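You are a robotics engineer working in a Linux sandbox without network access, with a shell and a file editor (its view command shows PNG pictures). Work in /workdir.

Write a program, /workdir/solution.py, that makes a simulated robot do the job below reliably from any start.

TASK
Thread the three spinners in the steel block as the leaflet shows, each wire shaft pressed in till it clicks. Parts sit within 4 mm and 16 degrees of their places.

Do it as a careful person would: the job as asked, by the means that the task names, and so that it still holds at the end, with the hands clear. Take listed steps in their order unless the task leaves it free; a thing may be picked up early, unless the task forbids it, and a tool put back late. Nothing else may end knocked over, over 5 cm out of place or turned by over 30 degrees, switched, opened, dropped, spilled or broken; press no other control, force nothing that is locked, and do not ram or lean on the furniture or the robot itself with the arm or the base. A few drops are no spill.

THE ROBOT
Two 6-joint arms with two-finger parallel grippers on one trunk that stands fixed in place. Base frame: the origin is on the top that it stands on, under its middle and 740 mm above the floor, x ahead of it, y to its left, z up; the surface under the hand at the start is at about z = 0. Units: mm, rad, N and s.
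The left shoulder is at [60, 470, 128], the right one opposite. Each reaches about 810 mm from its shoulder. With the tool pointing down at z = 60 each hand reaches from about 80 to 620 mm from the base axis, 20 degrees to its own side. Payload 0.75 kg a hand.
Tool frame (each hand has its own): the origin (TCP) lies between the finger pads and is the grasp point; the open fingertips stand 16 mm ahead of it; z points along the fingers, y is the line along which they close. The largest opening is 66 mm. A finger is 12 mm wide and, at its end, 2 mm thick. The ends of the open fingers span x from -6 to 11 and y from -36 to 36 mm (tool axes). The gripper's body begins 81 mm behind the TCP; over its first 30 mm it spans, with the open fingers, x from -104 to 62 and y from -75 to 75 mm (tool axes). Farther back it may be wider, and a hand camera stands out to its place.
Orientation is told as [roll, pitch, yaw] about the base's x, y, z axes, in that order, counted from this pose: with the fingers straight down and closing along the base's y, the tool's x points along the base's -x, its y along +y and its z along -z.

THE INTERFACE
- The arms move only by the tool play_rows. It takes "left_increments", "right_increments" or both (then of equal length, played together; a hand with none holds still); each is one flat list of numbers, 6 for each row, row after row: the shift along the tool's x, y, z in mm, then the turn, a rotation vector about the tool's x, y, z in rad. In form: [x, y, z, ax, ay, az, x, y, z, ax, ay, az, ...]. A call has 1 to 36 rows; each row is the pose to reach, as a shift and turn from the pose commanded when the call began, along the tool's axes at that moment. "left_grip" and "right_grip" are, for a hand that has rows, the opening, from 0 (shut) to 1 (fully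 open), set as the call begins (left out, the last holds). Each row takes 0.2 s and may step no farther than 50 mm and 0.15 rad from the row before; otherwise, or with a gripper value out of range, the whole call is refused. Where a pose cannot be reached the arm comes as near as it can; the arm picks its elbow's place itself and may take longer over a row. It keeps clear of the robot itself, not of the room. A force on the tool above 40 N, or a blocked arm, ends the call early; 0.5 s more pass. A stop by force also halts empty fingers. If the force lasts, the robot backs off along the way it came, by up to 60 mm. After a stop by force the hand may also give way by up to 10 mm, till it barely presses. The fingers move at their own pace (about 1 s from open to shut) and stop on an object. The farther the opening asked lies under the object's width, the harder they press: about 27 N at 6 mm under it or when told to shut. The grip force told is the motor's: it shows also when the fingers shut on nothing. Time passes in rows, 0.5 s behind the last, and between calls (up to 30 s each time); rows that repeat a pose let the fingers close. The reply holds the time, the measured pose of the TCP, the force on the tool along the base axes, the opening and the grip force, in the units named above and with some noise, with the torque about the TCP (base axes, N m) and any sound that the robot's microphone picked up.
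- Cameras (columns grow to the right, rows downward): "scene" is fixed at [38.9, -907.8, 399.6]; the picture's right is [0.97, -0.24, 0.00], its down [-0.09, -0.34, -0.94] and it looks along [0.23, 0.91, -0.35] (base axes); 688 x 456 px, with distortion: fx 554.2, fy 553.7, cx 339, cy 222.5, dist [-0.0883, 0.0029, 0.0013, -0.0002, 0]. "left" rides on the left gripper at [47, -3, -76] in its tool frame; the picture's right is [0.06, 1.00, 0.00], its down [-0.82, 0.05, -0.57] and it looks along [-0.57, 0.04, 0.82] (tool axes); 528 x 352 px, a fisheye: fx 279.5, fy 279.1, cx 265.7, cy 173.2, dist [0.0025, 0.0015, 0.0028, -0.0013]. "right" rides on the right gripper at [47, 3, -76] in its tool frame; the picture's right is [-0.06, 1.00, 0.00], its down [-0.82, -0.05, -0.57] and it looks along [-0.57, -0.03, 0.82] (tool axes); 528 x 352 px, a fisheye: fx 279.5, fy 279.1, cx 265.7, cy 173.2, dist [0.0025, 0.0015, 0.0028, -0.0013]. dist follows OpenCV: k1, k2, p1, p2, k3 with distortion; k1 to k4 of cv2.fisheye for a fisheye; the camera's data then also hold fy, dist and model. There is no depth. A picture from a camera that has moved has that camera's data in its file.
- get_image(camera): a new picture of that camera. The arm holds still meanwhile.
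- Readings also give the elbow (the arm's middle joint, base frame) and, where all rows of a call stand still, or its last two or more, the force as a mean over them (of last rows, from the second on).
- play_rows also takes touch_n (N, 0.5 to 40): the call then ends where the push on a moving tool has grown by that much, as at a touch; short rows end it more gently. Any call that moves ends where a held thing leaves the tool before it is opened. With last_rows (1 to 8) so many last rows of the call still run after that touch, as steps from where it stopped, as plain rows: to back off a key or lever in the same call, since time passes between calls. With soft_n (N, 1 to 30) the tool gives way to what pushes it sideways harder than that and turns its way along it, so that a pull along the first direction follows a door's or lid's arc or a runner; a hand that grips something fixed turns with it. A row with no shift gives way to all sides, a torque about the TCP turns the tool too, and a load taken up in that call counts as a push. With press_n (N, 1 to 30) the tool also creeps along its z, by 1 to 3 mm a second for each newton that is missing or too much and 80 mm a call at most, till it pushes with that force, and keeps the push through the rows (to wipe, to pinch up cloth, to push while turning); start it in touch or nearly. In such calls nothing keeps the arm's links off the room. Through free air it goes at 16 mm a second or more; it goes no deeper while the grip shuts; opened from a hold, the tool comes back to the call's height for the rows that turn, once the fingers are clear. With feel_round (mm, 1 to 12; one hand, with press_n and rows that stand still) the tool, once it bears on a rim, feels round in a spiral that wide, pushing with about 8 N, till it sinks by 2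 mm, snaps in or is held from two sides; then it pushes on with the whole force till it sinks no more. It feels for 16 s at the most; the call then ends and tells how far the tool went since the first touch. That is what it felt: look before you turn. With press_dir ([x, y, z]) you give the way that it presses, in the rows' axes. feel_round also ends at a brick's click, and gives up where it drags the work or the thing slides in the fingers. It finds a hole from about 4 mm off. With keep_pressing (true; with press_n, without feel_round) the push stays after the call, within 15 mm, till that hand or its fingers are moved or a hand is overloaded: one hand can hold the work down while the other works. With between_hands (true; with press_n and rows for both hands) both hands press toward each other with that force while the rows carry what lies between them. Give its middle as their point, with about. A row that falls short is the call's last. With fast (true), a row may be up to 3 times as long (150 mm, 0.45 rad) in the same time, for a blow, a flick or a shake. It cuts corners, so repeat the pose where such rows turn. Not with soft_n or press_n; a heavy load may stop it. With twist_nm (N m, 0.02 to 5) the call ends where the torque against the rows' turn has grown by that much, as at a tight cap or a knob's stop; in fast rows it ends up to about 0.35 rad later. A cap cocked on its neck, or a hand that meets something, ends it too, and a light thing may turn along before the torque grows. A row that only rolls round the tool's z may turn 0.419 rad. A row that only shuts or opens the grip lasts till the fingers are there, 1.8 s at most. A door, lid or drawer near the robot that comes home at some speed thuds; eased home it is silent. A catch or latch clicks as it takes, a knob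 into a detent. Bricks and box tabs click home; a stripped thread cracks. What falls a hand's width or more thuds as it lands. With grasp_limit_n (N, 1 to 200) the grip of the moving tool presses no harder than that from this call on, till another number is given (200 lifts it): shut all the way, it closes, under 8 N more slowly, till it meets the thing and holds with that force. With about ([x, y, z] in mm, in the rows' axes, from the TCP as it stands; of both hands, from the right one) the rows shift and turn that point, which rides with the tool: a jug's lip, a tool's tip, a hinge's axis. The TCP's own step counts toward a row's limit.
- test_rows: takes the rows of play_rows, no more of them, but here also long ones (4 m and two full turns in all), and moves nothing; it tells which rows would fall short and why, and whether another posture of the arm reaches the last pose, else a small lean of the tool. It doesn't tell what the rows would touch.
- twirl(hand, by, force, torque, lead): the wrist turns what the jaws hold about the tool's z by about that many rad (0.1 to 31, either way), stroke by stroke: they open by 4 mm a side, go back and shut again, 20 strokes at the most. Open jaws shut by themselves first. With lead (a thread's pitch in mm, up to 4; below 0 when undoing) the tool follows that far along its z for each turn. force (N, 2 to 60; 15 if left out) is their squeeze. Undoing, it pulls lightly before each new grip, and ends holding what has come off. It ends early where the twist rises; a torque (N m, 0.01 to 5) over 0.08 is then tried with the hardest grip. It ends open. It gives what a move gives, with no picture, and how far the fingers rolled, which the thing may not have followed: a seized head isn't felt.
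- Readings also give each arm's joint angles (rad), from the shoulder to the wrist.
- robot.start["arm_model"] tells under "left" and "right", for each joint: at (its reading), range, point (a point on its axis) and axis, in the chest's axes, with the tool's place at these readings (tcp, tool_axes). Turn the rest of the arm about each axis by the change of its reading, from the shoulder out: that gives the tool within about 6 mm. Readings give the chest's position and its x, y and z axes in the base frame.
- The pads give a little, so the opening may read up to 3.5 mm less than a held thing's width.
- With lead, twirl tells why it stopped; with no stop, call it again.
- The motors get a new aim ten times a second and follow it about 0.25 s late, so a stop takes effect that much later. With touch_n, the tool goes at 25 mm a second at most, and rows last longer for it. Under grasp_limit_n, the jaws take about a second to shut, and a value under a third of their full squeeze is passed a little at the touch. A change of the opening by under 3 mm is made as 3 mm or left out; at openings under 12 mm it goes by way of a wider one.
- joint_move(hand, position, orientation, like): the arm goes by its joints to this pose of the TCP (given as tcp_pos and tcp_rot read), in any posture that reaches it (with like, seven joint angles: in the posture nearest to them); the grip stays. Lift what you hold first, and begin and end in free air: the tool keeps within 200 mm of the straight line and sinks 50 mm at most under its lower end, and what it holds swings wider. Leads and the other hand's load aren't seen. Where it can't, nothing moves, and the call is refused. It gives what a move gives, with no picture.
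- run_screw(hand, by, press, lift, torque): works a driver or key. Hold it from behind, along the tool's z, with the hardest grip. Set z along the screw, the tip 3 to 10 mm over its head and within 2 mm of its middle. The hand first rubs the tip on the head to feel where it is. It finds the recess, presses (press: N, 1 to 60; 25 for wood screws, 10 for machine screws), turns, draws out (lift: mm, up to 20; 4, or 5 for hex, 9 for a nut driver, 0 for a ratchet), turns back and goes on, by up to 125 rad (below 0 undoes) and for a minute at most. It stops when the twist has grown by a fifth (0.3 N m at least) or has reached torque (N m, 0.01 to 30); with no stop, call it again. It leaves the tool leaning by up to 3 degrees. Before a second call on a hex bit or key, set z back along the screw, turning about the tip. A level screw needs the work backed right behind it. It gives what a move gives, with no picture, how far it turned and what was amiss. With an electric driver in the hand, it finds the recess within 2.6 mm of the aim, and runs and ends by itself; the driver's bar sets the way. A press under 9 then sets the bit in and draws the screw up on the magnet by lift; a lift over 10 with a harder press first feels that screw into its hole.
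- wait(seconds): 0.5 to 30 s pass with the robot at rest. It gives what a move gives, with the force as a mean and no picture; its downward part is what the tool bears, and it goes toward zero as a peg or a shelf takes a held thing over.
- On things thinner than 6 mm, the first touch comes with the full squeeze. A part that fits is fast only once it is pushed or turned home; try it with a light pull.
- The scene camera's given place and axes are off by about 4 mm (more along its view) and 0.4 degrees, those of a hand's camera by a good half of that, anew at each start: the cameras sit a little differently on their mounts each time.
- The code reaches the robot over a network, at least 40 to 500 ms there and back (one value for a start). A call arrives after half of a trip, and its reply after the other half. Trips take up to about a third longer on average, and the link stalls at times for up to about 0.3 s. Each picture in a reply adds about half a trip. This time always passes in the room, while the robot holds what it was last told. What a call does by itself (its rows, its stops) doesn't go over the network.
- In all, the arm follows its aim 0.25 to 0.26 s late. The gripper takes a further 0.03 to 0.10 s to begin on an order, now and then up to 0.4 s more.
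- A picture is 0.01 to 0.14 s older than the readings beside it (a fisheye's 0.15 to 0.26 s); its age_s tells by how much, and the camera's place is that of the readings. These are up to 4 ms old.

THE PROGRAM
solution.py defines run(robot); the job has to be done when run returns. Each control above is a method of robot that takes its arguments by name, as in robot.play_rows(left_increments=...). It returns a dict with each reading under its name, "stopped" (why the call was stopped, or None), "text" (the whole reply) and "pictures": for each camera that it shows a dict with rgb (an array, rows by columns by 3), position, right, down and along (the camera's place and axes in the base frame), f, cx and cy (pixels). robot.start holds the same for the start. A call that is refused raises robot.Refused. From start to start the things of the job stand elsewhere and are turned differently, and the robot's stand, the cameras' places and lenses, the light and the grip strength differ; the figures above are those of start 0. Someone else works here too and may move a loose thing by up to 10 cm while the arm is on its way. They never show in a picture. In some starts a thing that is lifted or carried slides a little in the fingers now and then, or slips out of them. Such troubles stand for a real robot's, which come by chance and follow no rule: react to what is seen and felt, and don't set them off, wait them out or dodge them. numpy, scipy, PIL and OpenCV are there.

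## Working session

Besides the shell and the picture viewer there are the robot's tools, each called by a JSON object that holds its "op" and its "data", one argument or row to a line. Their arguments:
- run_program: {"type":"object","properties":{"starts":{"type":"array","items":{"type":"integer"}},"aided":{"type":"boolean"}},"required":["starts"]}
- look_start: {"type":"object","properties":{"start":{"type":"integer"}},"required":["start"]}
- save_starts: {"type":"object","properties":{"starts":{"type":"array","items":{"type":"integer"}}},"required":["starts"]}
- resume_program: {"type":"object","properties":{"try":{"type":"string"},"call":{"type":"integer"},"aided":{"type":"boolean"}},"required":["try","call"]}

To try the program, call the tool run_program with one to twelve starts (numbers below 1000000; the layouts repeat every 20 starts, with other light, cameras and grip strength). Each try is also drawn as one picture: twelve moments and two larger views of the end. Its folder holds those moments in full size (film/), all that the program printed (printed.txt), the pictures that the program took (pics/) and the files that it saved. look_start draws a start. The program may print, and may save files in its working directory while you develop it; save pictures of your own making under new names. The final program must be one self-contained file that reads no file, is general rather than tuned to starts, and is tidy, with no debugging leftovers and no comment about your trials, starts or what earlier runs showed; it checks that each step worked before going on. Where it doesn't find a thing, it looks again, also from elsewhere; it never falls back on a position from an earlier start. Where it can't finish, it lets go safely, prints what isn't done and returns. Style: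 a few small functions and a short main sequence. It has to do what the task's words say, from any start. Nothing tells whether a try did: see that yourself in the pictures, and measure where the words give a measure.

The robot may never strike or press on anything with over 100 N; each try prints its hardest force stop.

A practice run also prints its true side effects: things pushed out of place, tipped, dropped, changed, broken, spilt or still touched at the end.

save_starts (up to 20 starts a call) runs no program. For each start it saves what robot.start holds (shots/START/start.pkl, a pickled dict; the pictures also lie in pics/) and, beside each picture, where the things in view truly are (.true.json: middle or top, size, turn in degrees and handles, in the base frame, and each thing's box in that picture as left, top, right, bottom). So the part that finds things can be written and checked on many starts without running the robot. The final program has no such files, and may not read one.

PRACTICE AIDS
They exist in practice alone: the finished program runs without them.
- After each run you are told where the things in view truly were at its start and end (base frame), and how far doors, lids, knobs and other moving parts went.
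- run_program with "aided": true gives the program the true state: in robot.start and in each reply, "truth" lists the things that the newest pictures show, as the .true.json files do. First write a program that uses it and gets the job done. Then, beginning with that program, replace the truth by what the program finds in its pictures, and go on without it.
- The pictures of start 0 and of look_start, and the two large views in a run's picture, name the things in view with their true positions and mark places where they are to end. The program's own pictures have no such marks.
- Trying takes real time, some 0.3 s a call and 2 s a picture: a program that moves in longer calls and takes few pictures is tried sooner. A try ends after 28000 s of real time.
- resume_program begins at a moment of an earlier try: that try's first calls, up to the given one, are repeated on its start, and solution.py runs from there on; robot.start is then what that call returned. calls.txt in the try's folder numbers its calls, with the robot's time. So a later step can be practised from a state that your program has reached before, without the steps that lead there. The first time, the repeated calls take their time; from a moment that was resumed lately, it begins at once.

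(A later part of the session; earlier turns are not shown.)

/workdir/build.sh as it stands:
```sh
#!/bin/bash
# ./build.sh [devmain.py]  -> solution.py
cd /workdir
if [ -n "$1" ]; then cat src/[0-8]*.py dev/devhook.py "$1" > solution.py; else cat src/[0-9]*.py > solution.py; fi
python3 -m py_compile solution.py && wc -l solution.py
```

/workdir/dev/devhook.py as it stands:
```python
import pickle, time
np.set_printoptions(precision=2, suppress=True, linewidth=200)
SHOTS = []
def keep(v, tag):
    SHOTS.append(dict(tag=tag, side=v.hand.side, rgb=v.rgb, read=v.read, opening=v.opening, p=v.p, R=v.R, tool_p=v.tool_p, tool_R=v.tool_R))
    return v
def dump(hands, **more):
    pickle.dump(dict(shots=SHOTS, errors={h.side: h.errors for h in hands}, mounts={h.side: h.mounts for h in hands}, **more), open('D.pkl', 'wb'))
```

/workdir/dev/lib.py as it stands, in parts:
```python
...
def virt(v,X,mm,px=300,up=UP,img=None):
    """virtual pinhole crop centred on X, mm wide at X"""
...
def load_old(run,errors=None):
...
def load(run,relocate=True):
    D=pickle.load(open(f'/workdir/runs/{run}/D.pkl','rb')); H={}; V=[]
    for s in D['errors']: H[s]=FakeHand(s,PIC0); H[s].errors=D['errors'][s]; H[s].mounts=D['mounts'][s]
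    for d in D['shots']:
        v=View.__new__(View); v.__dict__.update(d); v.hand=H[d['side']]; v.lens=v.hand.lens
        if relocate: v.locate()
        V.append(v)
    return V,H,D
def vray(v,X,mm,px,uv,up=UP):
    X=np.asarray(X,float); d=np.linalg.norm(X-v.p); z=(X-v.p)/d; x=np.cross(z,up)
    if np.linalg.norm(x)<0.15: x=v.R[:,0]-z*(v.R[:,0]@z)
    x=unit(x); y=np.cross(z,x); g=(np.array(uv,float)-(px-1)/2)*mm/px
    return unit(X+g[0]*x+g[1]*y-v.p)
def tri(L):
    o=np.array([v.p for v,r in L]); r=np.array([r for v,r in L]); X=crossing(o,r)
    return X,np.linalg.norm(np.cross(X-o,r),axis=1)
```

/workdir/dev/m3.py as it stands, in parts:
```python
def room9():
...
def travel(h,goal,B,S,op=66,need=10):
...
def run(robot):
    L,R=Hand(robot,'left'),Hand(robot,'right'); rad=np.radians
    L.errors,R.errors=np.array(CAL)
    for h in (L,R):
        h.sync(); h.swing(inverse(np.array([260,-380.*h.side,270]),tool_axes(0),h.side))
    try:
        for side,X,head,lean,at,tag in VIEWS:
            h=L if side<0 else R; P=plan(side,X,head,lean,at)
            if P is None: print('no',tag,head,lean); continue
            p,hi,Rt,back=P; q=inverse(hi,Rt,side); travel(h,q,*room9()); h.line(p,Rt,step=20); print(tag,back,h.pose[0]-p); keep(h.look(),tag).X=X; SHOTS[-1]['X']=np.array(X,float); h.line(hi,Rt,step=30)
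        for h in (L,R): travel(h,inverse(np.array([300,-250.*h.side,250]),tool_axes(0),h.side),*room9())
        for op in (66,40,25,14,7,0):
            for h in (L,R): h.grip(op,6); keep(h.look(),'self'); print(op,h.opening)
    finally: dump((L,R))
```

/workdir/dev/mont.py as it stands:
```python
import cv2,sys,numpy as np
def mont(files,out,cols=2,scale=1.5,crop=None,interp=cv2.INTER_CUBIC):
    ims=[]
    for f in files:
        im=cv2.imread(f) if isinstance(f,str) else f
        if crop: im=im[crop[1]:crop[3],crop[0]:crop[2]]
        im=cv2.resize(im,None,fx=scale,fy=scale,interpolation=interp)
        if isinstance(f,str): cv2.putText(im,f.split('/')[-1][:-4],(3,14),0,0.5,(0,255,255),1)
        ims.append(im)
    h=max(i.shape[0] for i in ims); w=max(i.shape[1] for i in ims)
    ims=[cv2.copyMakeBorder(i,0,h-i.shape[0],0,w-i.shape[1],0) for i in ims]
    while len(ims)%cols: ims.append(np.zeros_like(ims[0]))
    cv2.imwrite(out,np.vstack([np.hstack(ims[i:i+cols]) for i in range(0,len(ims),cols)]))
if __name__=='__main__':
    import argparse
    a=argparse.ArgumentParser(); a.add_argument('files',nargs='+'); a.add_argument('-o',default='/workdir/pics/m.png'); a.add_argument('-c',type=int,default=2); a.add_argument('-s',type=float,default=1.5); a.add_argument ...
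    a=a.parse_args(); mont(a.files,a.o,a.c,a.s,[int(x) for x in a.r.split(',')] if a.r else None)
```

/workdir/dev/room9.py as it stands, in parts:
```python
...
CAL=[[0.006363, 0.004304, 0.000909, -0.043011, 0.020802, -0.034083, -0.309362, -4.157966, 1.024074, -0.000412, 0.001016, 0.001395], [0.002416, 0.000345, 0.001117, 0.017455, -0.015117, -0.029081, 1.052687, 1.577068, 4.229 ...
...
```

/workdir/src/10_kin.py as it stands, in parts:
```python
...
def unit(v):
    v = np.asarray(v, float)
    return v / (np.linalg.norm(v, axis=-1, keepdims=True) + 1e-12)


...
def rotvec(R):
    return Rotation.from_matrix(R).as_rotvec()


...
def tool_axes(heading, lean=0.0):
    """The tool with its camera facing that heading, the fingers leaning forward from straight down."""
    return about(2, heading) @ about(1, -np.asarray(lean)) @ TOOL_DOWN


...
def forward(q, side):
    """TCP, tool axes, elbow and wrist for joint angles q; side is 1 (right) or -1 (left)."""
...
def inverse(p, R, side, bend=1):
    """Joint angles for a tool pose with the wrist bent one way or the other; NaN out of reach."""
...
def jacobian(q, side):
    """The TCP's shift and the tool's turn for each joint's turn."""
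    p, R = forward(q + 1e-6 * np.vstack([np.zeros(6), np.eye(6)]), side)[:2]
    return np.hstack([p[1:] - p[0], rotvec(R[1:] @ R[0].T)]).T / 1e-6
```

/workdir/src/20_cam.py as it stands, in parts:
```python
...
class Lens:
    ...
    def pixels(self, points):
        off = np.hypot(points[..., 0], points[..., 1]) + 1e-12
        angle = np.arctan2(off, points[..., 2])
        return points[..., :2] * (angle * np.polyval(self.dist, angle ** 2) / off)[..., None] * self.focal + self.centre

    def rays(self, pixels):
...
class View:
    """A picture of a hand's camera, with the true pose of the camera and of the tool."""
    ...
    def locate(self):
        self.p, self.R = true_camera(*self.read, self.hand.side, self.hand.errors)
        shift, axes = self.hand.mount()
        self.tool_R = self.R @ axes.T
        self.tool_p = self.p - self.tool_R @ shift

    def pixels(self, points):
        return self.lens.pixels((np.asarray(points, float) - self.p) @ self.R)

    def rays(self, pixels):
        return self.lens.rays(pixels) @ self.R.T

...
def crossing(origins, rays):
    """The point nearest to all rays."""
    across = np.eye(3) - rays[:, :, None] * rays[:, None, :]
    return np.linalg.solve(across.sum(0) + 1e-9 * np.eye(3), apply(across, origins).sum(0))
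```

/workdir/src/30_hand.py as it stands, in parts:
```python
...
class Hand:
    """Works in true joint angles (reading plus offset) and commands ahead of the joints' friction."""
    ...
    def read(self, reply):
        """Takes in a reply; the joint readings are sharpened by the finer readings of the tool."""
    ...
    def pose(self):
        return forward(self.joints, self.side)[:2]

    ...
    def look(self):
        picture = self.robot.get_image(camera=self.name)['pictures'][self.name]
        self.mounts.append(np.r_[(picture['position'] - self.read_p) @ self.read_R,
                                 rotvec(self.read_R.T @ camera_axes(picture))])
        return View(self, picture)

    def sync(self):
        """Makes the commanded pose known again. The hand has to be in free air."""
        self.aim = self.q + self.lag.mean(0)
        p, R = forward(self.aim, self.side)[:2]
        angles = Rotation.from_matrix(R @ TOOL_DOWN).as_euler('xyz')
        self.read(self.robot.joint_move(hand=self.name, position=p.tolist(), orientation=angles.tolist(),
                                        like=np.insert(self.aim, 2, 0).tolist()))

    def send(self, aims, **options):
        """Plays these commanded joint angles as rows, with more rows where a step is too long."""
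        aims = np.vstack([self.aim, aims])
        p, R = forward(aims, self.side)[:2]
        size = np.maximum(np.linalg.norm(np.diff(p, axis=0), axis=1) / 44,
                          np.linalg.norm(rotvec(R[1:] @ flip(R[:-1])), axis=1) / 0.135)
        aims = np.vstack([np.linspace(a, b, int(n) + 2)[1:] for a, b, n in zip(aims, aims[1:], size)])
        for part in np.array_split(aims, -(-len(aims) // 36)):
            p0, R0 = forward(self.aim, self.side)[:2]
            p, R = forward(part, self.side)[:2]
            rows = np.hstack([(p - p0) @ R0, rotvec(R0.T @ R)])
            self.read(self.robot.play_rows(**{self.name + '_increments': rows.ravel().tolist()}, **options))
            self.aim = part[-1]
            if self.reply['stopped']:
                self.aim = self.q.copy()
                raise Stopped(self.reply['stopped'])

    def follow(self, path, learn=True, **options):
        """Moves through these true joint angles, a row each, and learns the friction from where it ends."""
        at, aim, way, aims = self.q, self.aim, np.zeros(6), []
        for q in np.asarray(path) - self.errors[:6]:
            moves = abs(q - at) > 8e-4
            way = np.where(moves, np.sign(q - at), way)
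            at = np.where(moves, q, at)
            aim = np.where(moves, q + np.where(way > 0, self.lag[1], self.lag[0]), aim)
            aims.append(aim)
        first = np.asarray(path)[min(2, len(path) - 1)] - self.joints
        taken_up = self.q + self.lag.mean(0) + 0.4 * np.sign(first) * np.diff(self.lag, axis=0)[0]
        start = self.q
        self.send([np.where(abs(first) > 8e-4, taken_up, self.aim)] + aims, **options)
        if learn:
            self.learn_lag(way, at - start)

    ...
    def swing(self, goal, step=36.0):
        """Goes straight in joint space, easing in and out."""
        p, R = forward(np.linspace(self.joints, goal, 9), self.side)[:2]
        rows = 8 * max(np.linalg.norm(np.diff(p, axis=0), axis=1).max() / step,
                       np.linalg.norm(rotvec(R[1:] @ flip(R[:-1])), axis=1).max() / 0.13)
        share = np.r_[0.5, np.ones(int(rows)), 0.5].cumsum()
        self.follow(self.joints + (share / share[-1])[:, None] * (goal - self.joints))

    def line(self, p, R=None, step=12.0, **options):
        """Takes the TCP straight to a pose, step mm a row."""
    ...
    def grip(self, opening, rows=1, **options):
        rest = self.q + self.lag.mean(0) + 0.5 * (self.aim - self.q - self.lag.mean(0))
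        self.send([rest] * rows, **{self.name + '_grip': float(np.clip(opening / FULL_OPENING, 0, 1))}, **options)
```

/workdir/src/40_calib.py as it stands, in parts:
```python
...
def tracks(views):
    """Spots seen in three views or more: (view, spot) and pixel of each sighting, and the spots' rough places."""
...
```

View /workdir/pics/m.png

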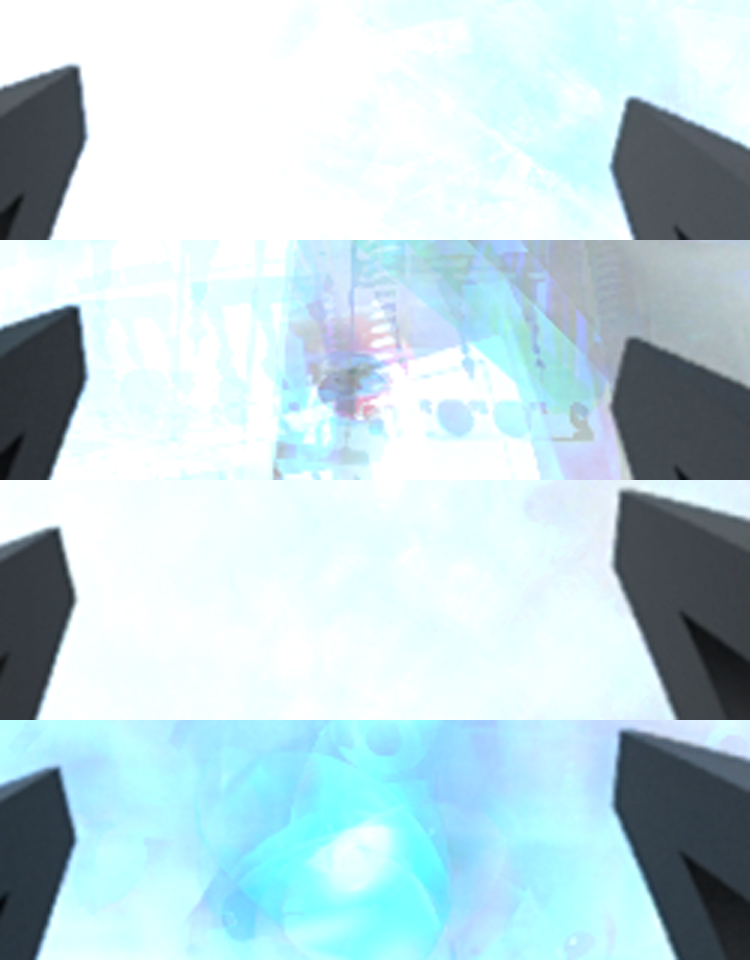

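```bash
cd /workdir
python3 - <<'E'
s=open('/workdir/src/30_hand.py').read()
s=s.replace("def follow(self, path, learn=True, **options):","def follow(self, path, learn=True, hold=3, **options):")
s=s.replace("self.aim)] + aims, **options)","self.aim)] + aims + [aim] * hold, **options)")
open('/workdir/src/30_hand.py','w').write(s)
s=open('/workdir/dev/devhook.py').read()
s=s.replace("**more), open","log=LOG, **more), open")
s+='''LOG = []
_read = Hand.read
def _logged(self, reply):
    _read(self, reply)
    LOG.append(dict(side=self.side, t=reply['t'], q=self.q.copy(), aim=getattr(self, 'going', self.q).copy(), F=np.r_[reply[self.name + '_force'], reply[self.name + '_moment']], tag=TAG[0], op=self.opening, gf=reply[self.name + '_gripper_force']))
Hand.read = _logged
TAG = ['']
'''
open('/workdir/dev/devhook.py','w').write(s)
s=open('/workdir/src/30_hand.py').read()
s=s.replace("            self.read(self.robot.play_rows(","            self.going = part[-1]\n            self.read(self.robot.play_rows(")
open('/workdir/src/30_hand.py','w').write(s)
m=open('/workdir/dev/m3.py').read()
m=m[:m.index('        for h in (L,R): travel')]+'''        for h in (L,R): travel(h,inverse(np.array([300,-280.*h.side,250]),tool_axes(0),h.side),*room9())
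        rng=np.random.default_rng(1); P=np.array([330,-10,185.]); Rt=tool_axes(rad(-60),rad(45))
        travel(L,inverse(P+[0,0,30],Rt,-1),*room9())
        for k in range(16):
            TAG[0]='up'; L.line(P+np.r_[rng.normal(size=2)*4,25],Rt)
            TAG[0]='down'; L.line(P+[0,0,10],Rt,step=5); e=[L.pose[0]-P]
            if k<4:
                for w in (0.5,0.5,2): TAG[0]='wait'; L.read(robot.wait(seconds=w)); e.append(L.pose[0]-P)
            for z in (7,4,1,-2): TAG[0]='step'; L.line(P+[0,0,z],Rt,step=1.5); e.append(L.pose[0]-P)
            print(*e)
        print(L.lag*1000)
        import os; print(os.getcwd(), os.path.exists('/workdir/dev/cal.pkl'))
    finally: dump((L,R))
'''
m=m.replace("print(tag,back,h.pose[0]-p); ","").replace("print('no',tag,head,lean); ","")
open('/workdir/dev/m3.py','w').write(m)
E
./build.sh dev/m3.py
```

```text
572 solution.py
```

{"op": "run_program", "data": {
  "starts": [9]
}}

```text
start 9: the program ran to its end; ended at 421 s after 214 calls; force stops 0; side effects: none; picture: runs/017_start9/film.png
truly, at the start (base frame, mm): steel threading block middle [331.0, -10.0, 11.0], turned 166.0 degrees; spinner skirt middle [266.0, 299.0, 36.0], turned -100.0 degrees; brass bullet weight middle [303.0, 200.0, 25.0], turned 59.0 degrees; spinner bead middle [232.0, -376.0, 26.0], turned -96.0 degrees; spinner bead middle [241.0, -284.0, 26.0], turned -96.0 degrees; spinner blade middle [340.0, -329.0, 17.0], turned 2.0 degrees; spinner bead middle [290.0, -312.0, 26.0], turned -96.0 degrees; spinner skirt middle [350.0, 166.0, 41.0], turned -83.0 degrees; brass bullet weight middle [342.0, 354.0, 7.0], turned 177.0 degrees; spinner bead middle [286.0, -358.0, 26.0], turned -96.0 degrees; spinner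 blade middle [430.0, -370.0, 9.0], turned 58.0 degrees; spinner bead middle [246.0, -238.0, 26.0], turned -96.0 degrees; spinner skirt middle [378.0, 410.0, 12.0], turned -26.0 degrees; brass bullet weight middle [354.0, 287.0, 25.0], turned 12.0 degrees; spinner bead middle [295.0, -267.0, 26.0], turned -96.0 degrees; spinner blade middle [281.0, -387.0, 17.0], turned 143.0 degrees
truly, at the end (base frame, mm): steel threading block middle [331.0, -10.0, 11.0], turned 166.0 degrees; spinner skirt middle [266.0, 299.0, 36.0], turned -100.0 degrees; brass bullet weight middle [303.0, 200.0, 25.0], turned 59.0 degrees; spinner bead middle [232.0, -376.0, 26.0], turned -96.0 degrees; spinner bead middle [241.0, -284.0, 26.0], turned -96.0 degrees; spinner blade middle [340.0, -329.0, 17.0], turned 2.0 degrees; spinner bead middle [290.0, -312.0, 26.0], turned -96.0 degrees; spinner skirt middle [350.0, 166.0, 41.0], turned -83.0 degrees; brass bullet weight middle [342.0, 354.0, 7.0], turned 177.0 degrees; spinner bead middle [286.0, -358.0, 26.0], turned -96.0 degrees; spinner blade middle [430.0, -370.0, 9.0], turned 58.0 degrees; spinner bead middle [246.0, -238.0, 26.0], turned -96.0 degrees; spinner skirt middle [378.0, 410.0, 12.0], turned -26.0 degrees; brass bullet weight middle [354.0, 287.0, 25.0], turned 12.0 degrees; spinner bead middle [295.0, -267.0, 26.0], turned -96.0 degrees; spinner blade middle [281.0, -387.0, 17.0], turned 143.0 degrees
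[-0.16  0.24  8.46] [-0.24  0.31  8.  ] [-0.18  0.25  7.19] [-0.36  0.08  6.49] [-0.05 -0.85  6.07] [-0.35  0.08  3.86] [0.21 0.24 0.74] [ 0.32  0.46 -3.17]
[ 0.36 -0.89  5.64] [ 0.26 -0.6   5.59] [ 0.25 -0.49  5.58] [0.07 0.26 5.98] [0.17 0.21 5.74] [1.05 0.23 3.36] [ 1.1  -0.61  1.33] [-0.24 -0.12 -1.65]
[-0.28  0.38 11.46] [-0.37  0.37 11.  ] [-0.59  0.5  10.63] [-0.87  0.41  9.57] [-0.26 -0.55  8.64] [ 0.04 -0.44  5.44] [-0.41  0.04  1.39] [-0.82  0.72 -2.83]
[-0.32  0.1  10.29] [-0.29  0.28  9.81] [-0.08  0.32  9.31] [-0.22  0.69  8.33] [ 0.6  -0.45  7.34] [0.23 0.39 3.86] [0.49 0.19 1.39] [ 0.58 -0.16 -1.36]
[-0.21  0.23 10.95] [-0.72 -0.46  6.9 ] [-0.6  -1.19  4.29] [0.21 0.41 0.55] [ 0.45  0.16 -2.42]
[ 0.39  0.52 10.48] [ 0.18 -0.27  7.46] [ 0.29 -0.6   4.87] [-0.16  0.22  0.74] [ 1.11  0.78 -2.66]
[ 0.19 -0.04 10.87] [0.46 0.17 6.41] [0.33 0.2  2.83] [0.49 0.12 1.25] [ 0.11  0.09 -1.36]
[0.95 0.72 9.5 ] [0.92 0.16 7.88] [-0.08 -0.01  4.53] [-0.15  0.34  0.97] [-0.17  0.37 -1.52]
[-0.05  0.17 10.28] [-0.68 -0.17  6.61] [-0.13 -0.24  4.05] [ 0.25 -0.38  2.03] [-0.09  0.15 -2.35]
[-0.36 -0.8   9.97] [-0.41 -0.34  7.95] [-0.43 -0.22  3.53] [-0.5  -0.44  1.25] [-0.42  0.06 -2.34]
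[0.69 0.63 9.77] [0.36 0.25 7.2 ] [-0.35 -0.03  3.81] [-0.02 -0.42  0.63] [-0.02 -0.01 -1.5 ]
[ 0.36 -0.35 10.32] [-0.7   0.33  6.56] [0.07 0.61 2.77] [ 0.71 -0.59  3.31] [ 0.1  -0.33 -2.75]
[ 0.55  0.49 10.16] [ 0.29 -0.08  7.58] [-0.14  0.31  3.97] [-0.24 -0.43 -0.25] [ 0.2   0.24 -2.36]
[ 0.13  0.08 10.08] [0.4  0.45 7.06] [0.55 0.75 3.5 ] [0.09 0.69 0.1 ] [-0.51  0.02 -2.29]
[-1.68 -1.   10.  ] [-0.06  0.11  6.34] [0.06 0.48 4.56] [-0.09 -0.2   0.29] [-0.61 -0.35 -3.24]
[ 0.5  -0.08  9.58] [-0.65 -0.34  7.13] [0.12 0.1  3.56] [0.21 0.25 0.16] [ 0.01  0.55 -3.5 ]
[[ -3.93 -42.48 -15.8    6.71  -1.87 -13.04]
 [  1.52  -5.63   0.16  10.72   4.62  -4.81]]
/workdir/runs/017_start9 True
```

```bash
cd /workdir/dev && cat > v1.py <<'E'
from lib import *
V,H,D=load('017_start9')
for side in (-1,1):
    L=[l for l in D['log'] if l['side']==side][3:]
    T=np.array([jacobian(l['q'],side).T@np.r_[l['F'][:3]/1000,l['F'][3:]] for l in L]); d=np.array([l['aim']-l['q'] for l in L])
    for j in range(6):
        A=np.c_[d[:,j],np.ones(len(d))]; c=np.linalg.lstsq(A,T[:,j],rcond=None)[0]; print(side,j,c,np.std(A@c-T[:,j]).round(3),np.std(T[:,j]).round(3), (d[:,j].std()*1000).round(1))
ims=[]
for v in V:
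    if v.tag in('weight_up','skirt_up','hole','bead'):
        ims.append(virt(v,v.X,50,350)[0])
for v in V:
    if v.tag.startswith('wire'):
        X=np.array([420,241,v.X[2]]); ims.append(virt(v,X,70,350)[0])
mont(ims,'../pics/m.png',4,1)
E
python3 v1.py
```

```text
-1 0 [-126.53    0.04] 0.378 0.498 2.6
-1 1 [-148.13   -3.07] 1.503 2.64 14.7
-1 2 [-335.76   -1.69] 1.273 2.837 7.6
-1 3 [ 6.09 -0.01] 0.199 0.202 5.6
-1 4 [74.28 -0.1 ] 1.124 1.196 5.5
-1 5 [ 0.86  0.  ] 0.041 0.042 6.6
1 0 [-58.29  -0.01] 0.267 0.325 3.2
1 1 [-90.24  -0.98] 1.005 1.689 15.0
1 2 [-286.17   -1.3 ] 1.335 2.45 7.2
1 3 [-4.76 -0.02] 0.186 0.186 2.4
1 4 [-20.22  -0.15] 1.28 1.284 5.2
1 5 [-3.61 -0.  ] 0.038 0.041 4.5
```

View /workdir/pics/m.png

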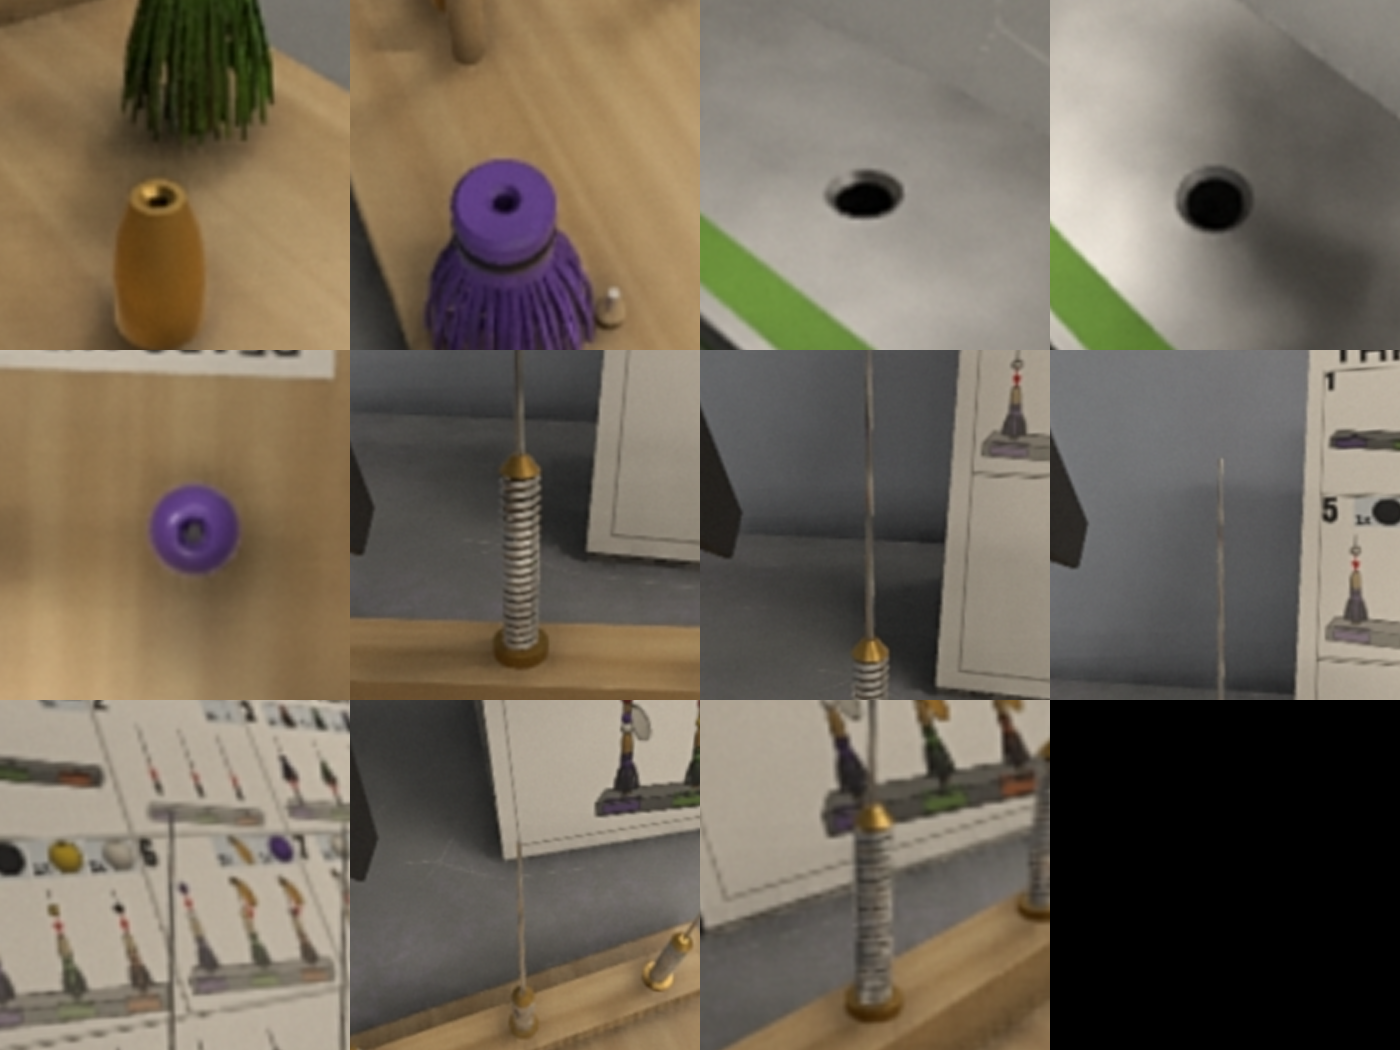

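```bash
cd /workdir/dev && cat > v2.py <<'E'
from lib import *
V,H,D=load('017_start9')
cal=pickle.load(open('cal.pkl','rb'))
V0,H0=load_old('../runs/007_start9',cal[9][0])
for s in (1,-1):
    G=np.array([cv2.cvtColor(v.rgb,cv2.COLOR_RGB2GRAY) for v in V0 if v.hand is H0[s]]); H[s].m=np.percentile(G,80,axis=0)<65
for v in V0: v.hand=H[v.hand.side]
View.fingers=lambda v:v.hand.m
W=V+[v for v in V0 if v.tag=='far'][::2]
for v in W: v.locate()
view,spot,px,X=tracks(W)
n=len(V); far=view>=n
for k in range(len(X)):
    m=np.flatnonzero((spot==k)&far)
    X[k]=crossing(np.array([W[i].p for i in view[m]]),np.array([W[view[j]].rays(px[j]) for j in m])) if len(m)>=3 else np.nan
for i,v in enumerate(V):
    m=(view==i)&np.isfinite(X[spot,0])
    if m.sum(): r=px[m]-v.pixels(X[spot[m]]); print(v.tag,v.hand.side,m.sum(),np.median(r,0),np.median(np.linalg.norm(X[spot[m]]-v.p,axis=1)).round())
W=[v for v in V if v.tag.startswith('wire')]
def r(i,u,w): v=W[i]; return v,vray(v,[420,241,v.X[2]],70,350,(u%350,w%350))
print('cone top',tri([r(0,520,453),r(1,870,638),r(5,873,803)]))
print('cone base',tri([r(0,520,473),r(1,870,657),r(5,873,822)]))
print('flange top',tri([r(0,521,645),r(5,874,1001)]))
print('tip',tri([r(2,1221,459),r(3,171,812),r(4,518,843)]))
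W=[v for v in V if v.tag=='hole']
print('hole',tri([(W[0],vray(W[0],W[0].X,50,350,(164,194))),(W[1],vray(W[1],W[1].X,50,350,(164,199)))]))
# holes in far views
for X0 in ([331,-10,21],[423,-33,21],[239,13,21]):
  for s in (-1,1):
    L=[]
    for v in V0:
        u=v.pixels(np.array(X0,float))
        if v.hand.side!=s or not(20<u[0]<500 and 20<u[1]<330) or ndimage.binary_dilation(v.hand.m,iterations=12)[int(u[1]),int(u[0])] or unit(X0-v.p)[2]>-0.6: continue
        g=cv2.cvtColor(v.rgb,cv2.COLOR_RGB2GRAY).astype(float); a,b=u.astype(int); c=g[b-10:b+11,a-10:a+11]; w=np.clip(0.5*np.median(c)-c,0,None)
        if w.sum()>20: cy,cx=ndimage.center_of_mass(w); L.append((v,v.rays(np.array([a-10+cx,b-10+cy]))))
    Xh,e=tri(L); L=[l for l,k in zip(L,e) if k<2*np.median(e)]; Xh,e=tri(L); print(s,len(L),Xh,np.median(e))
E
python3 v2.py
```

```text
weight_up -1 58 [ 0.65 -0.26] 393.0
skirt_up -1 10 [ 0.4  -0.44] 250.0
hole -1 17 [ 0.49  0.11] 342.0
wire60 -1 30 [ 55.5    2.74] 274.0
wire100 -1 48 [ 1.62 -0.05] 274.0
wire160 -1 76 [ 0.68 -0.01] 308.0
wire160 -1 107 [ 0.47 -0.29] 392.0
wire160 -1 84 [ 0.97 -0.49] 282.0
wire60 -1 74 [ 0.51 -0.2 ] 369.0
bead 1 2 [ 0.62 -2.44] 183.0
blade45 1 1 [ 0.54 -1.  ] 141.0
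cone top (array([ 419.38,  241.79,   75.26]), array([ 0.16,  0.14,  0.27]))
cone base (array([ 419.23,  241.78,   71.22]), array([ 0.06,  0.44,  0.47]))
flange top (array([ 419.31,  241.67,   30.6 ]), array([ 0.04,  0.04]))
tip (array([ 419.83,  241.97,  172.7 ]), array([ 0.43,  0.24,  0.28]))
hole (array([330.3 ,  -6.07,  21.42]), array([ 0.,  0.]))
-1 36 [329.94  -7.16  20.88] 0.28313187285573016
1 24 [330.33  -7.65  19.15] 0.32321853533707817
-1 23 [422.13 -29.74  20.74] 0.20142266254824465
1 31 [422.55 -30.18  19.46] 0.29077068602468914
-1 26 [ 237.6    15.67   21.24] 0.2755409806572393
1 15 [ 237.9    14.94   19.36] 0.19274708478952288
```

```bash
cd /workdir
cat dev/room9.py > dev/m4.py; cat >> dev/m4.py <<'E'
def run(robot):
    L,R=Hand(robot,'left'),Hand(robot,'right'); rad=np.radians
    L.errors,R.errors=np.array(CAL)
    for h in (L,R):
        h.sync(); h.swing(inverse(np.array([260,-380.*h.side,270]),tool_axes(0),h.side))
    def say(t): print(t,L.pose[0],np.degrees(rotvec(L.pose[1]@Rt.T)),'F',L.reply['left_force'],L.opening,L.reply['left_gripper_force'],[l for l in L.reply['text'].split('\n') if 'sound' in l or 'click' in l or 'heard' in l])
    try:
        G=np.array([419.3,241.7,55]); Rt=tool_axes(rad(5),rad(40)); at=np.array([2,0,6.]); p=G-Rt@at
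        L.grip(30,1)
        travel(L,inverse(p-Rt[:,2]*35+[0,0,10],Rt,-1),*room9(),op=30)
        L.line(p-Rt[:,2]*8,Rt); L.line(p,Rt,step=4); say('at'); keep(L.look(),'pre')
        L.grip(0,8); say('shut'); print(L.reply['text']); keep(L.look(),'shut'); at=(G-L.pose[0])@L.pose[1]; at[1]=0; print(at)
        p=L.pose[0]
        for z in (5,15,30,50): L.line(p+[0,0,z],Rt,step=4); say('lift'); keep(L.look(),'lift')
        L.line(p+[-30,0,110],Rt,step=20)
        Rt=tool_axes(rad(-60),rad(40)); Hh=np.array([330.3,-6.1,21.4]); p=Hh+[0,0,2.5+24.4]-Rt@at
        L.swing(inverse(p+[0,0,100],Rt,-1)); L.line(p+[0,0,40],Rt); keep(L.look(),'above')
        R.swing(inverse(np.array([250,-150.,130]),tool_axes(rad(55),rad(35)),1))
        for z in (30,24,20,16,12,8,4,0,-4,-8):
            L.line(p+[0,0,z],Rt,step=2,learn=z>20); say('z%d'%z)
            if z in (24,12,0,-8): keep(L.look(),'in'); keep(R.look(),'side')
    finally: dump((L,R))
E
./build.sh dev/m4.py
```

```text
554 solution.py
```

{"op": "run_program", "data": {
  "starts": [9]
}}

```text
start 9: the program ran to its end; ended at 63 s after 43 calls; force stops 0; side effects: ws shaft2 is still touched; picture: runs/018_start9/film.png
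truly, at the start (base frame, mm): steel threading block middle [331.0, -10.0, 11.0], turned 166.0 degrees; spinner skirt middle [266.0, 299.0, 36.0], turned -100.0 degrees; brass bullet weight middle [303.0, 200.0, 25.0], turned 59.0 degrees; spinner bead middle [232.0, -376.0, 26.0], turned -96.0 degrees; spinner bead middle [241.0, -284.0, 26.0], turned -96.0 degrees; spinner blade middle [340.0, -329.0, 17.0], turned 2.0 degrees; spinner bead middle [290.0, -312.0, 26.0], turned -96.0 degrees; spinner skirt middle [350.0, 166.0, 41.0], turned -83.0 degrees; brass bullet weight middle [342.0, 354.0, 7.0], turned 177.0 degrees; spinner bead middle [286.0, -358.0, 26.0], turned -96.0 degrees; spinner blade middle [430.0, -370.0, 9.0], turned 58.0 degrees; spinner bead middle [246.0, -238.0, 26.0], turned -96.0 degrees; spinner skirt middle [378.0, 410.0, 12.0], turned -26.0 degrees; brass bullet weight middle [354.0, 287.0, 25.0], turned 12.0 degrees; spinner bead middle [295.0, -267.0, 26.0], turned -96.0 degrees; spinner blade middle [281.0, -387.0, 17.0], turned 143.0 degrees
truly, at the end (base frame, mm): steel threading block middle [331.0, -10.0, 11.0], turned 166.0 degrees; spinner skirt middle [265.0, 300.0, 36.0], turned -100.0 degrees; brass bullet weight middle [302.0, 201.0, 25.0], turned 60.0 degrees; spinner bead middle [232.0, -376.0, 26.0], turned -96.0 degrees; spinner bead middle [241.0, -284.0, 26.0], turned -96.0 degrees; spinner blade middle [340.0, -329.0, 17.0], turned 2.0 degrees; spinner bead middle [290.0, -312.0, 26.0], turned -96.0 degrees; spinner skirt middle [349.0, 167.0, 41.0], turned -83.0 degrees; brass bullet weight middle [342.0, 354.0, 7.0], turned 177.0 degrees; spinner bead middle [286.0, -358.0, 26.0], turned -96.0 degrees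; spinner bead middle [246.0, -238.0, 26.0], turned -96.0 degrees; spinner skirt middle [378.0, 410.0, 12.0], turned -26.0 degrees; brass bullet weight middle [353.0, 288.0, 25.0], turned 13.0 degrees; spinner bead middle [295.0, -267.0, 26.0], turned -96.0 degrees; spinner blade middle [281.0, -387.0, 17.0], turned 143.0 degrees; spinner bead middle [236.0, -330.0, 26.0], turned -96.0 degrees
at [418.5  240.91  61.05] [-0.12 -0.14  0.24] F [-9.9, 8.1, 1.3] 29.9 0.1 []
shut [418.93 240.72  61.26] [-0.18 -0.16  0.25] F [-5.6, 4.1, 0.8] 6.5 30.5 []
t: 21.4
left_tcp_pos: [416.9, 238.6, 59.9]
left_tcp_rot: [-0.084, -0.674, 0.193]
left_force: [-5.6, 4.1, 0.8]
left_mean force: [-5.3, 3.68, 1.11]
left_moment: [0.2, -0.04, 0.05]
left_opening: 6.5
left_gripper_force: 30.5
left_joint angles: [0.799, 0.164, 0.0, 2.129, -0.988, 0.606, 1.733]
left_elbow: [134.9, 393.0, 414.2]
right_tcp_pos: [256.0, -386.7, 272.6]
right_tcp_rot: [-0.025, -0.005, -0.03]
right_force: [4.2, 3.6, 1.9]
right_mean force: [4.99, 2.53, 1.47]
right_moment: [0.13, -0.18, 0.0]
right_opening: 66.0
right_gripper_force: 0.0
right_joint angles: [0.424, -0.468, 0.0, 1.873, -0.024, 1.742, 0.449]
right_elbow: [-15.0, -504.0, 423.0]
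left joints allow a turn about the tool's z of: [4.712, -1.222]
chest position: [-0.1, 0.1, 128.1]
chest axes: [[1.0, 0.0, 0.0], [0.0, 1.0, 0.0], [0.0, 0.0, 1.0]]
[3.69 0.   5.07]
lift [417.89 241.79  63.56] [-0.07  0.51  0.26] F [-0.1, -0.1, -9.4] 6.5 31.4 []
lift [418.26 241.    74.42] [0.38 0.53 0.15] F [1.1, 1.1, -10.2] 6.5 31.4 []
lift [418.37 241.14  91.22] [ 0.23 -0.02 -0.23] F [0.3, 0.7, -9.5] 6.5 31.0 []
lift [418.36 240.88 110.23] [ 0.3   0.06 -0.01] F [0.6, 0.9, -9.7] 6.5 30.9 []
z30 [331.14  -4.79  85.09] [ 0.21 -0.31  0.16] F [3.1, -1.8, 5.9] 6.5 31.3 []
z24 [330.2   -5.79  78.31] [-0.37 -0.35  0.12] F [2.9, -2.6, 5.3] 6.5 30.9 []
z20 [329.54  -5.06  73.25] [0.18 0.42 0.1 ] F [-6.5, 9.3, 2.6] 6.5 31.2 []
z16 [330.42  -4.93  69.78] [ 0.05 -0.04  0.14] F [2.2, -2.9, 5.9] 6.5 31.2 []
z12 [329.94  -5.21  65.87] [ 0.01 -0.05  0.1 ] F [3.3, -2.6, 5.3] 6.5 31.1 []
z8 [329.48  -5.63  62.67] [0.12 0.03 0.09] F [-0.9, 2.3, 4.4] 6.5 31.2 []
z4 [329.18  -5.98  58.24] [-0.13  0.04 -0.05] F [-0.2, -2.9, 6.1] 6.5 31.0 []
z0 [329.93  -5.88  54.82] [-0.27 -0.06 -0.22] F [0.8, -3.7, 6.2] 6.5 31.4 []
z-4 [330.68  -6.89  54.78] [-0.57 -0.37 -0.19] F [-0.4, 0.7, 9.5] 6.5 31.0 []
z-8 [330.64  -7.25  54.61] [-0.81 -0.5  -0.06] F [-2.8, 2.9, 12.2] 6.5 31.1 []
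```

```bash
cd /workdir/dev && cat > v1.py <<'E'
from lib import *
V,H,D=load('018_start9')
ims=[]
for v in V:
    if v.tag=='side': ims.append(virt(v,np.array([330.3,-6.1,45]),110,350)[0])
    else: ims.append(virt(v,v.tool_p+v.tool_R@[18,0,24],80,350,up=-v.tool_R[:,2])[0])
    cv2.putText(ims[-1],v.tag,(5,15),0,0.5,(0,255,255))
mont(ims,'../pics/m.png',5,1)
E
python3 v1.py
```

```text
(no output)
```

View /workdir/pics/m.png

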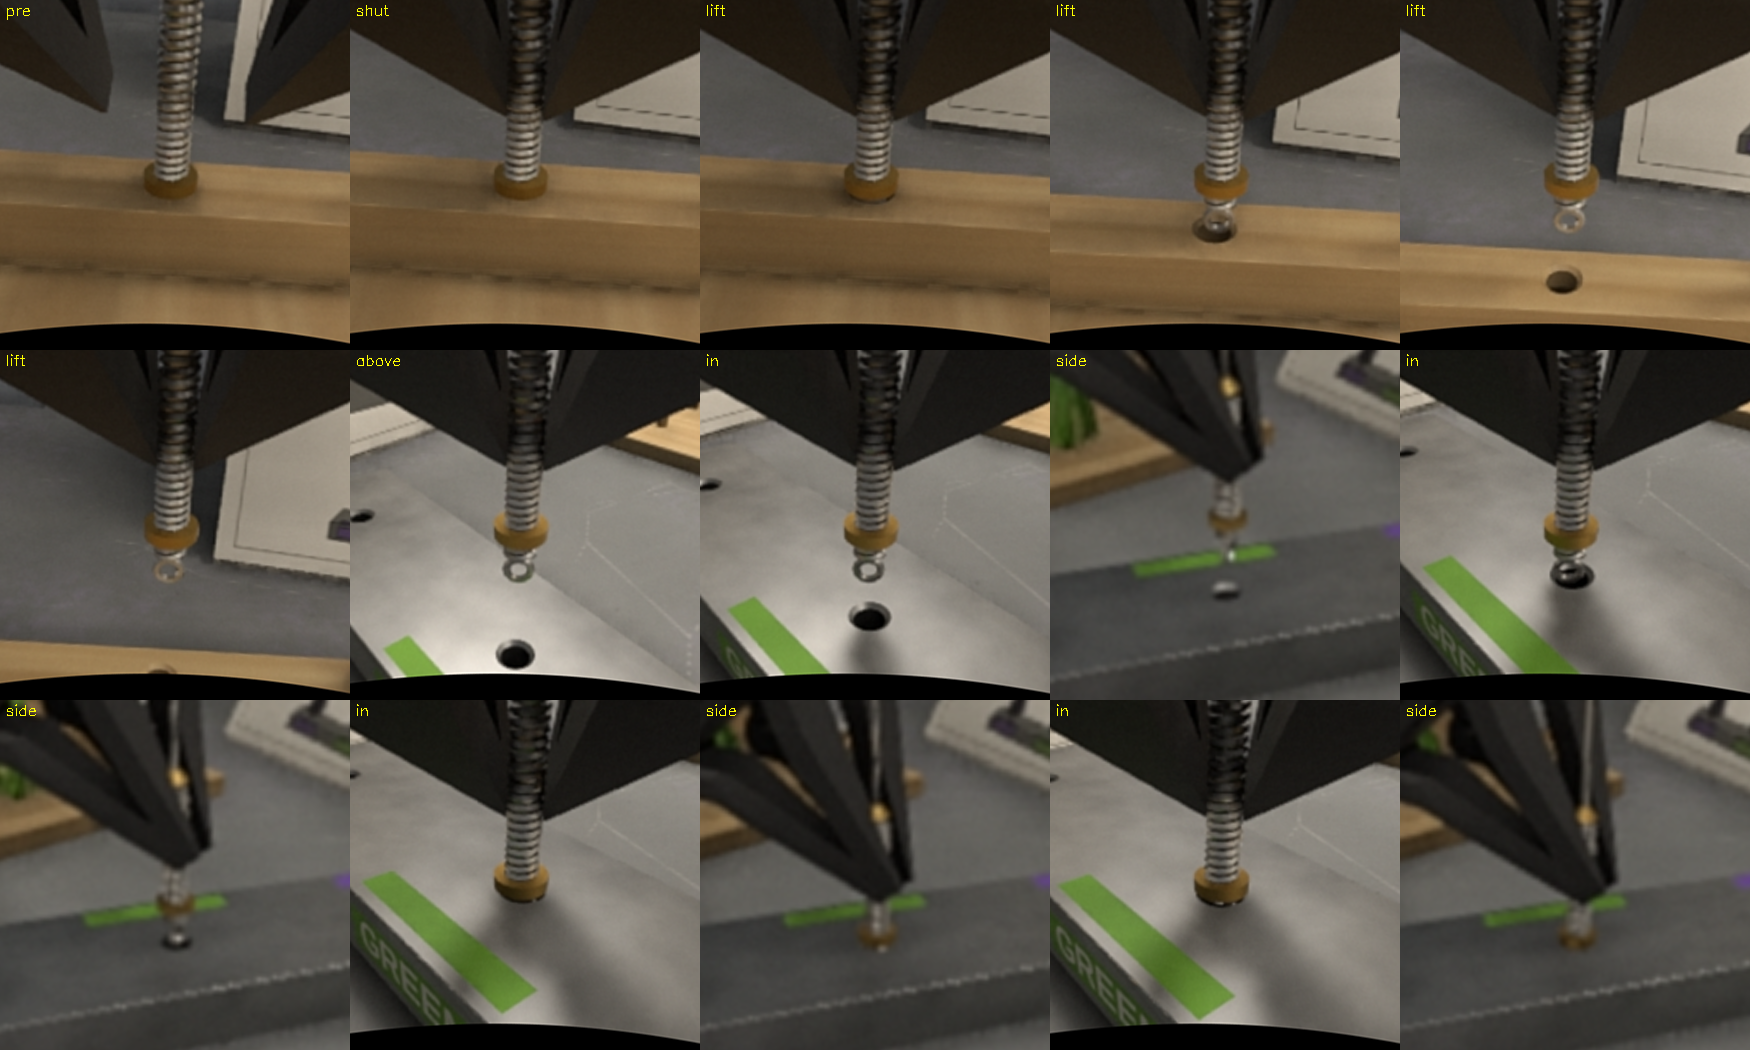

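```bash
cd /workdir && python3 - <<'E'
s=open('/workdir/dev/devhook.py').read()
s=s.replace("tag=TAG[0],","tag=TAG[0], lag=self.lag.copy(),")
s+='''def resume(robot, hands, run):
    D = pickle.load(open('/workdir/runs/%s/D.pkl' % run, 'rb')); t = robot.start['t']
    for h in hands:
        h.errors, h.mounts = D['errors'][h.side], D['mounts'][h.side]
        l = [l for l in D['log'] if l['side'] == h.side and l['t'] <= t + 0.05][-1]
        h.aim = h.going = l['aim'].copy(); h.lag = l.get('lag', h.lag).copy(); h.read(robot.start)
    return D
'''
open('/workdir/dev/devhook.py','w').write(s)
E
tail -14 runs/018_start9/calls.txt
cat dev/room9.py > dev/m5.py; cat >> dev/m5.py <<'E'
KP=np.array([43,265,227,10.4,37,10.4])*1000
def run(robot):
    L,R=Hand(robot,'left'),Hand(robot,'right'); rad=np.radians
    resume(robot,(L,R),'018_start9'); Rt=L.pose[1]
    def say(t): print(t,L.pose[0],np.degrees(rotvec(L.pose[1]@Rt.T)),'F',L.reply['left_force'],L.reply['left_moment'],L.opening,L.reply['left_gripper_force'],[l for l in L.reply['text'].split('\n') if 'sound' in l or 'click' in l or 'heard' in l])
    try:
        base=L.aim.copy(); J=jacobian(L.joints,-1); say('start')
        for F in (5,10,15,20,25,30):
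            aim=base+J[2]*-F/KP; print(forward(aim,-1)[0]-forward(base,-1)[0])
            L.send([aim]*4); say('F%d'%F)
            if 'click' in L.reply['text']: print(L.reply['text'],L.reply.keys()); break
        keep(L.look(),'in'); keep(R.look(),'side')
        L.send([(aim+base)/2,base,base,base]); say('back'); keep(L.look(),'in')
        L.grip(30,5); say('open'); keep(L.look(),'in'); keep(R.look(),'side')
        p=L.pose[0]; L.line(p-Rt[:,2]*30,Rt); L.line(p-Rt[:,2]*30+[0,0,100],Rt); keep(L.look(),'in')
    finally: dump((L,R))
E
./build.sh dev/m5.py
```

```text
30 49.1 s play_rows
31 50.9 s play_rows
32 52.7 s play_rows
33 52.7 s get_image
34 52.8 s get_image
35 54.6 s play_rows
36 56.6 s play_rows
37 58.4 s play_rows
38 58.4 s get_image
39 58.5 s get_image
40 60.5 s play_rows
41 62.9 s play_rows
42 62.9 s get_image
43 63.0 s get_image
555 solution.py
```

{"op": "resume_program", "data": {
  "try": "018_start9",
  "call": 37
}}

```text
start 9: the program crashed; ended at 58 s after 0 calls; force stops 0; side effects: ws shaft2 is still touched; picture: runs/019_start9/film.png
truly, at the start (base frame, mm): steel threading block middle [331.0, -10.0, 11.0], turned 166.0 degrees; spinner skirt middle [266.0, 299.0, 36.0], turned -100.0 degrees; brass bullet weight middle [303.0, 200.0, 25.0], turned 59.0 degrees; spinner bead middle [232.0, -376.0, 26.0], turned -96.0 degrees; spinner bead middle [241.0, -284.0, 26.0], turned -96.0 degrees; spinner blade middle [340.0, -329.0, 17.0], turned 2.0 degrees; spinner bead middle [290.0, -312.0, 26.0], turned -96.0 degrees; spinner skirt middle [350.0, 166.0, 41.0], turned -83.0 degrees; brass bullet weight middle [342.0, 354.0, 7.0], turned 177.0 degrees; spinner bead middle [286.0, -358.0, 26.0], turned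 -96.0 degrees; spinner blade middle [430.0, -370.0, 9.0], turned 58.0 degrees; spinner bead middle [246.0, -238.0, 26.0], turned -96.0 degrees; spinner skirt middle [378.0, 410.0, 12.0], turned -26.0 degrees; brass bullet weight middle [354.0, 287.0, 25.0], turned 12.0 degrees; spinner bead middle [295.0, -267.0, 26.0], turned -96.0 degrees; spinner blade middle [281.0, -387.0, 17.0], turned 143.0 degrees
truly, at the end (base frame, mm): steel threading block middle [331.0, -10.0, 11.0], turned 166.0 degrees; spinner skirt middle [265.0, 300.0, 36.0], turned -100.0 degrees; brass bullet weight middle [302.0, 201.0, 25.0], turned 60.0 degrees; spinner bead middle [232.0, -376.0, 26.0], turned -96.0 degrees; spinner bead middle [241.0, -284.0, 26.0], turned -96.0 degrees; spinner blade middle [340.0, -329.0, 17.0], turned 2.0 degrees; spinner bead middle [290.0, -312.0, 26.0], turned -96.0 degrees; spinner skirt middle [349.0, 167.0, 41.0], turned -83.0 degrees; brass bullet weight middle [342.0, 354.0, 7.0], turned 177.0 degrees; spinner bead middle [286.0, -358.0, 26.0], turned -96.0 degrees; spinner blade middle [430.0, -370.0, 9.0], turned 58.0 degrees; spinner bead middle [246.0, -238.0, 26.0], turned -96.0 degrees; spinner skirt middle [378.0, 410.0, 12.0], turned -26.0 degrees; brass bullet weight middle [353.0, 288.0, 25.0], turned 13.0 degrees; spinner bead middle [295.0, -267.0, 26.0], turned -96.0 degrees; spinner blade middle [281.0, -387.0, 17.0], turned 143.0 degrees
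Traceback (most recent call last):
  File "solution.py", line 542, in run
    L,R=Hand(robot,'left'),Hand(robot,'right'); rad=np.radians
        ~~~~^^^^^^^^^^^^^^
  File "solution.py", line 187, in __init__
    self.lens = Lens(robot.start['pictures'][name])
                     ~~~~~~~~~~~~~~~~~~~~~~~^^^^^^
KeyError: 'left'
```

```bash
cd /workdir && cat >> dev/devhook.py <<'E'
_init = Hand.__init__
def _init2(self, robot, name):
    robot.start.setdefault('pictures', {})
    if name not in robot.start['pictures']: robot.start['pictures'][name] = dict(f=279.5, fy=279.1, cx=265.7, cy=173.2, dist=[0.0025, 0.0015, 0.0028, -0.0013])
    _init(self, robot, name)
Hand.__init__ = _init2
E
./build.sh dev/m5.py
```

```text
561 solution.py
```

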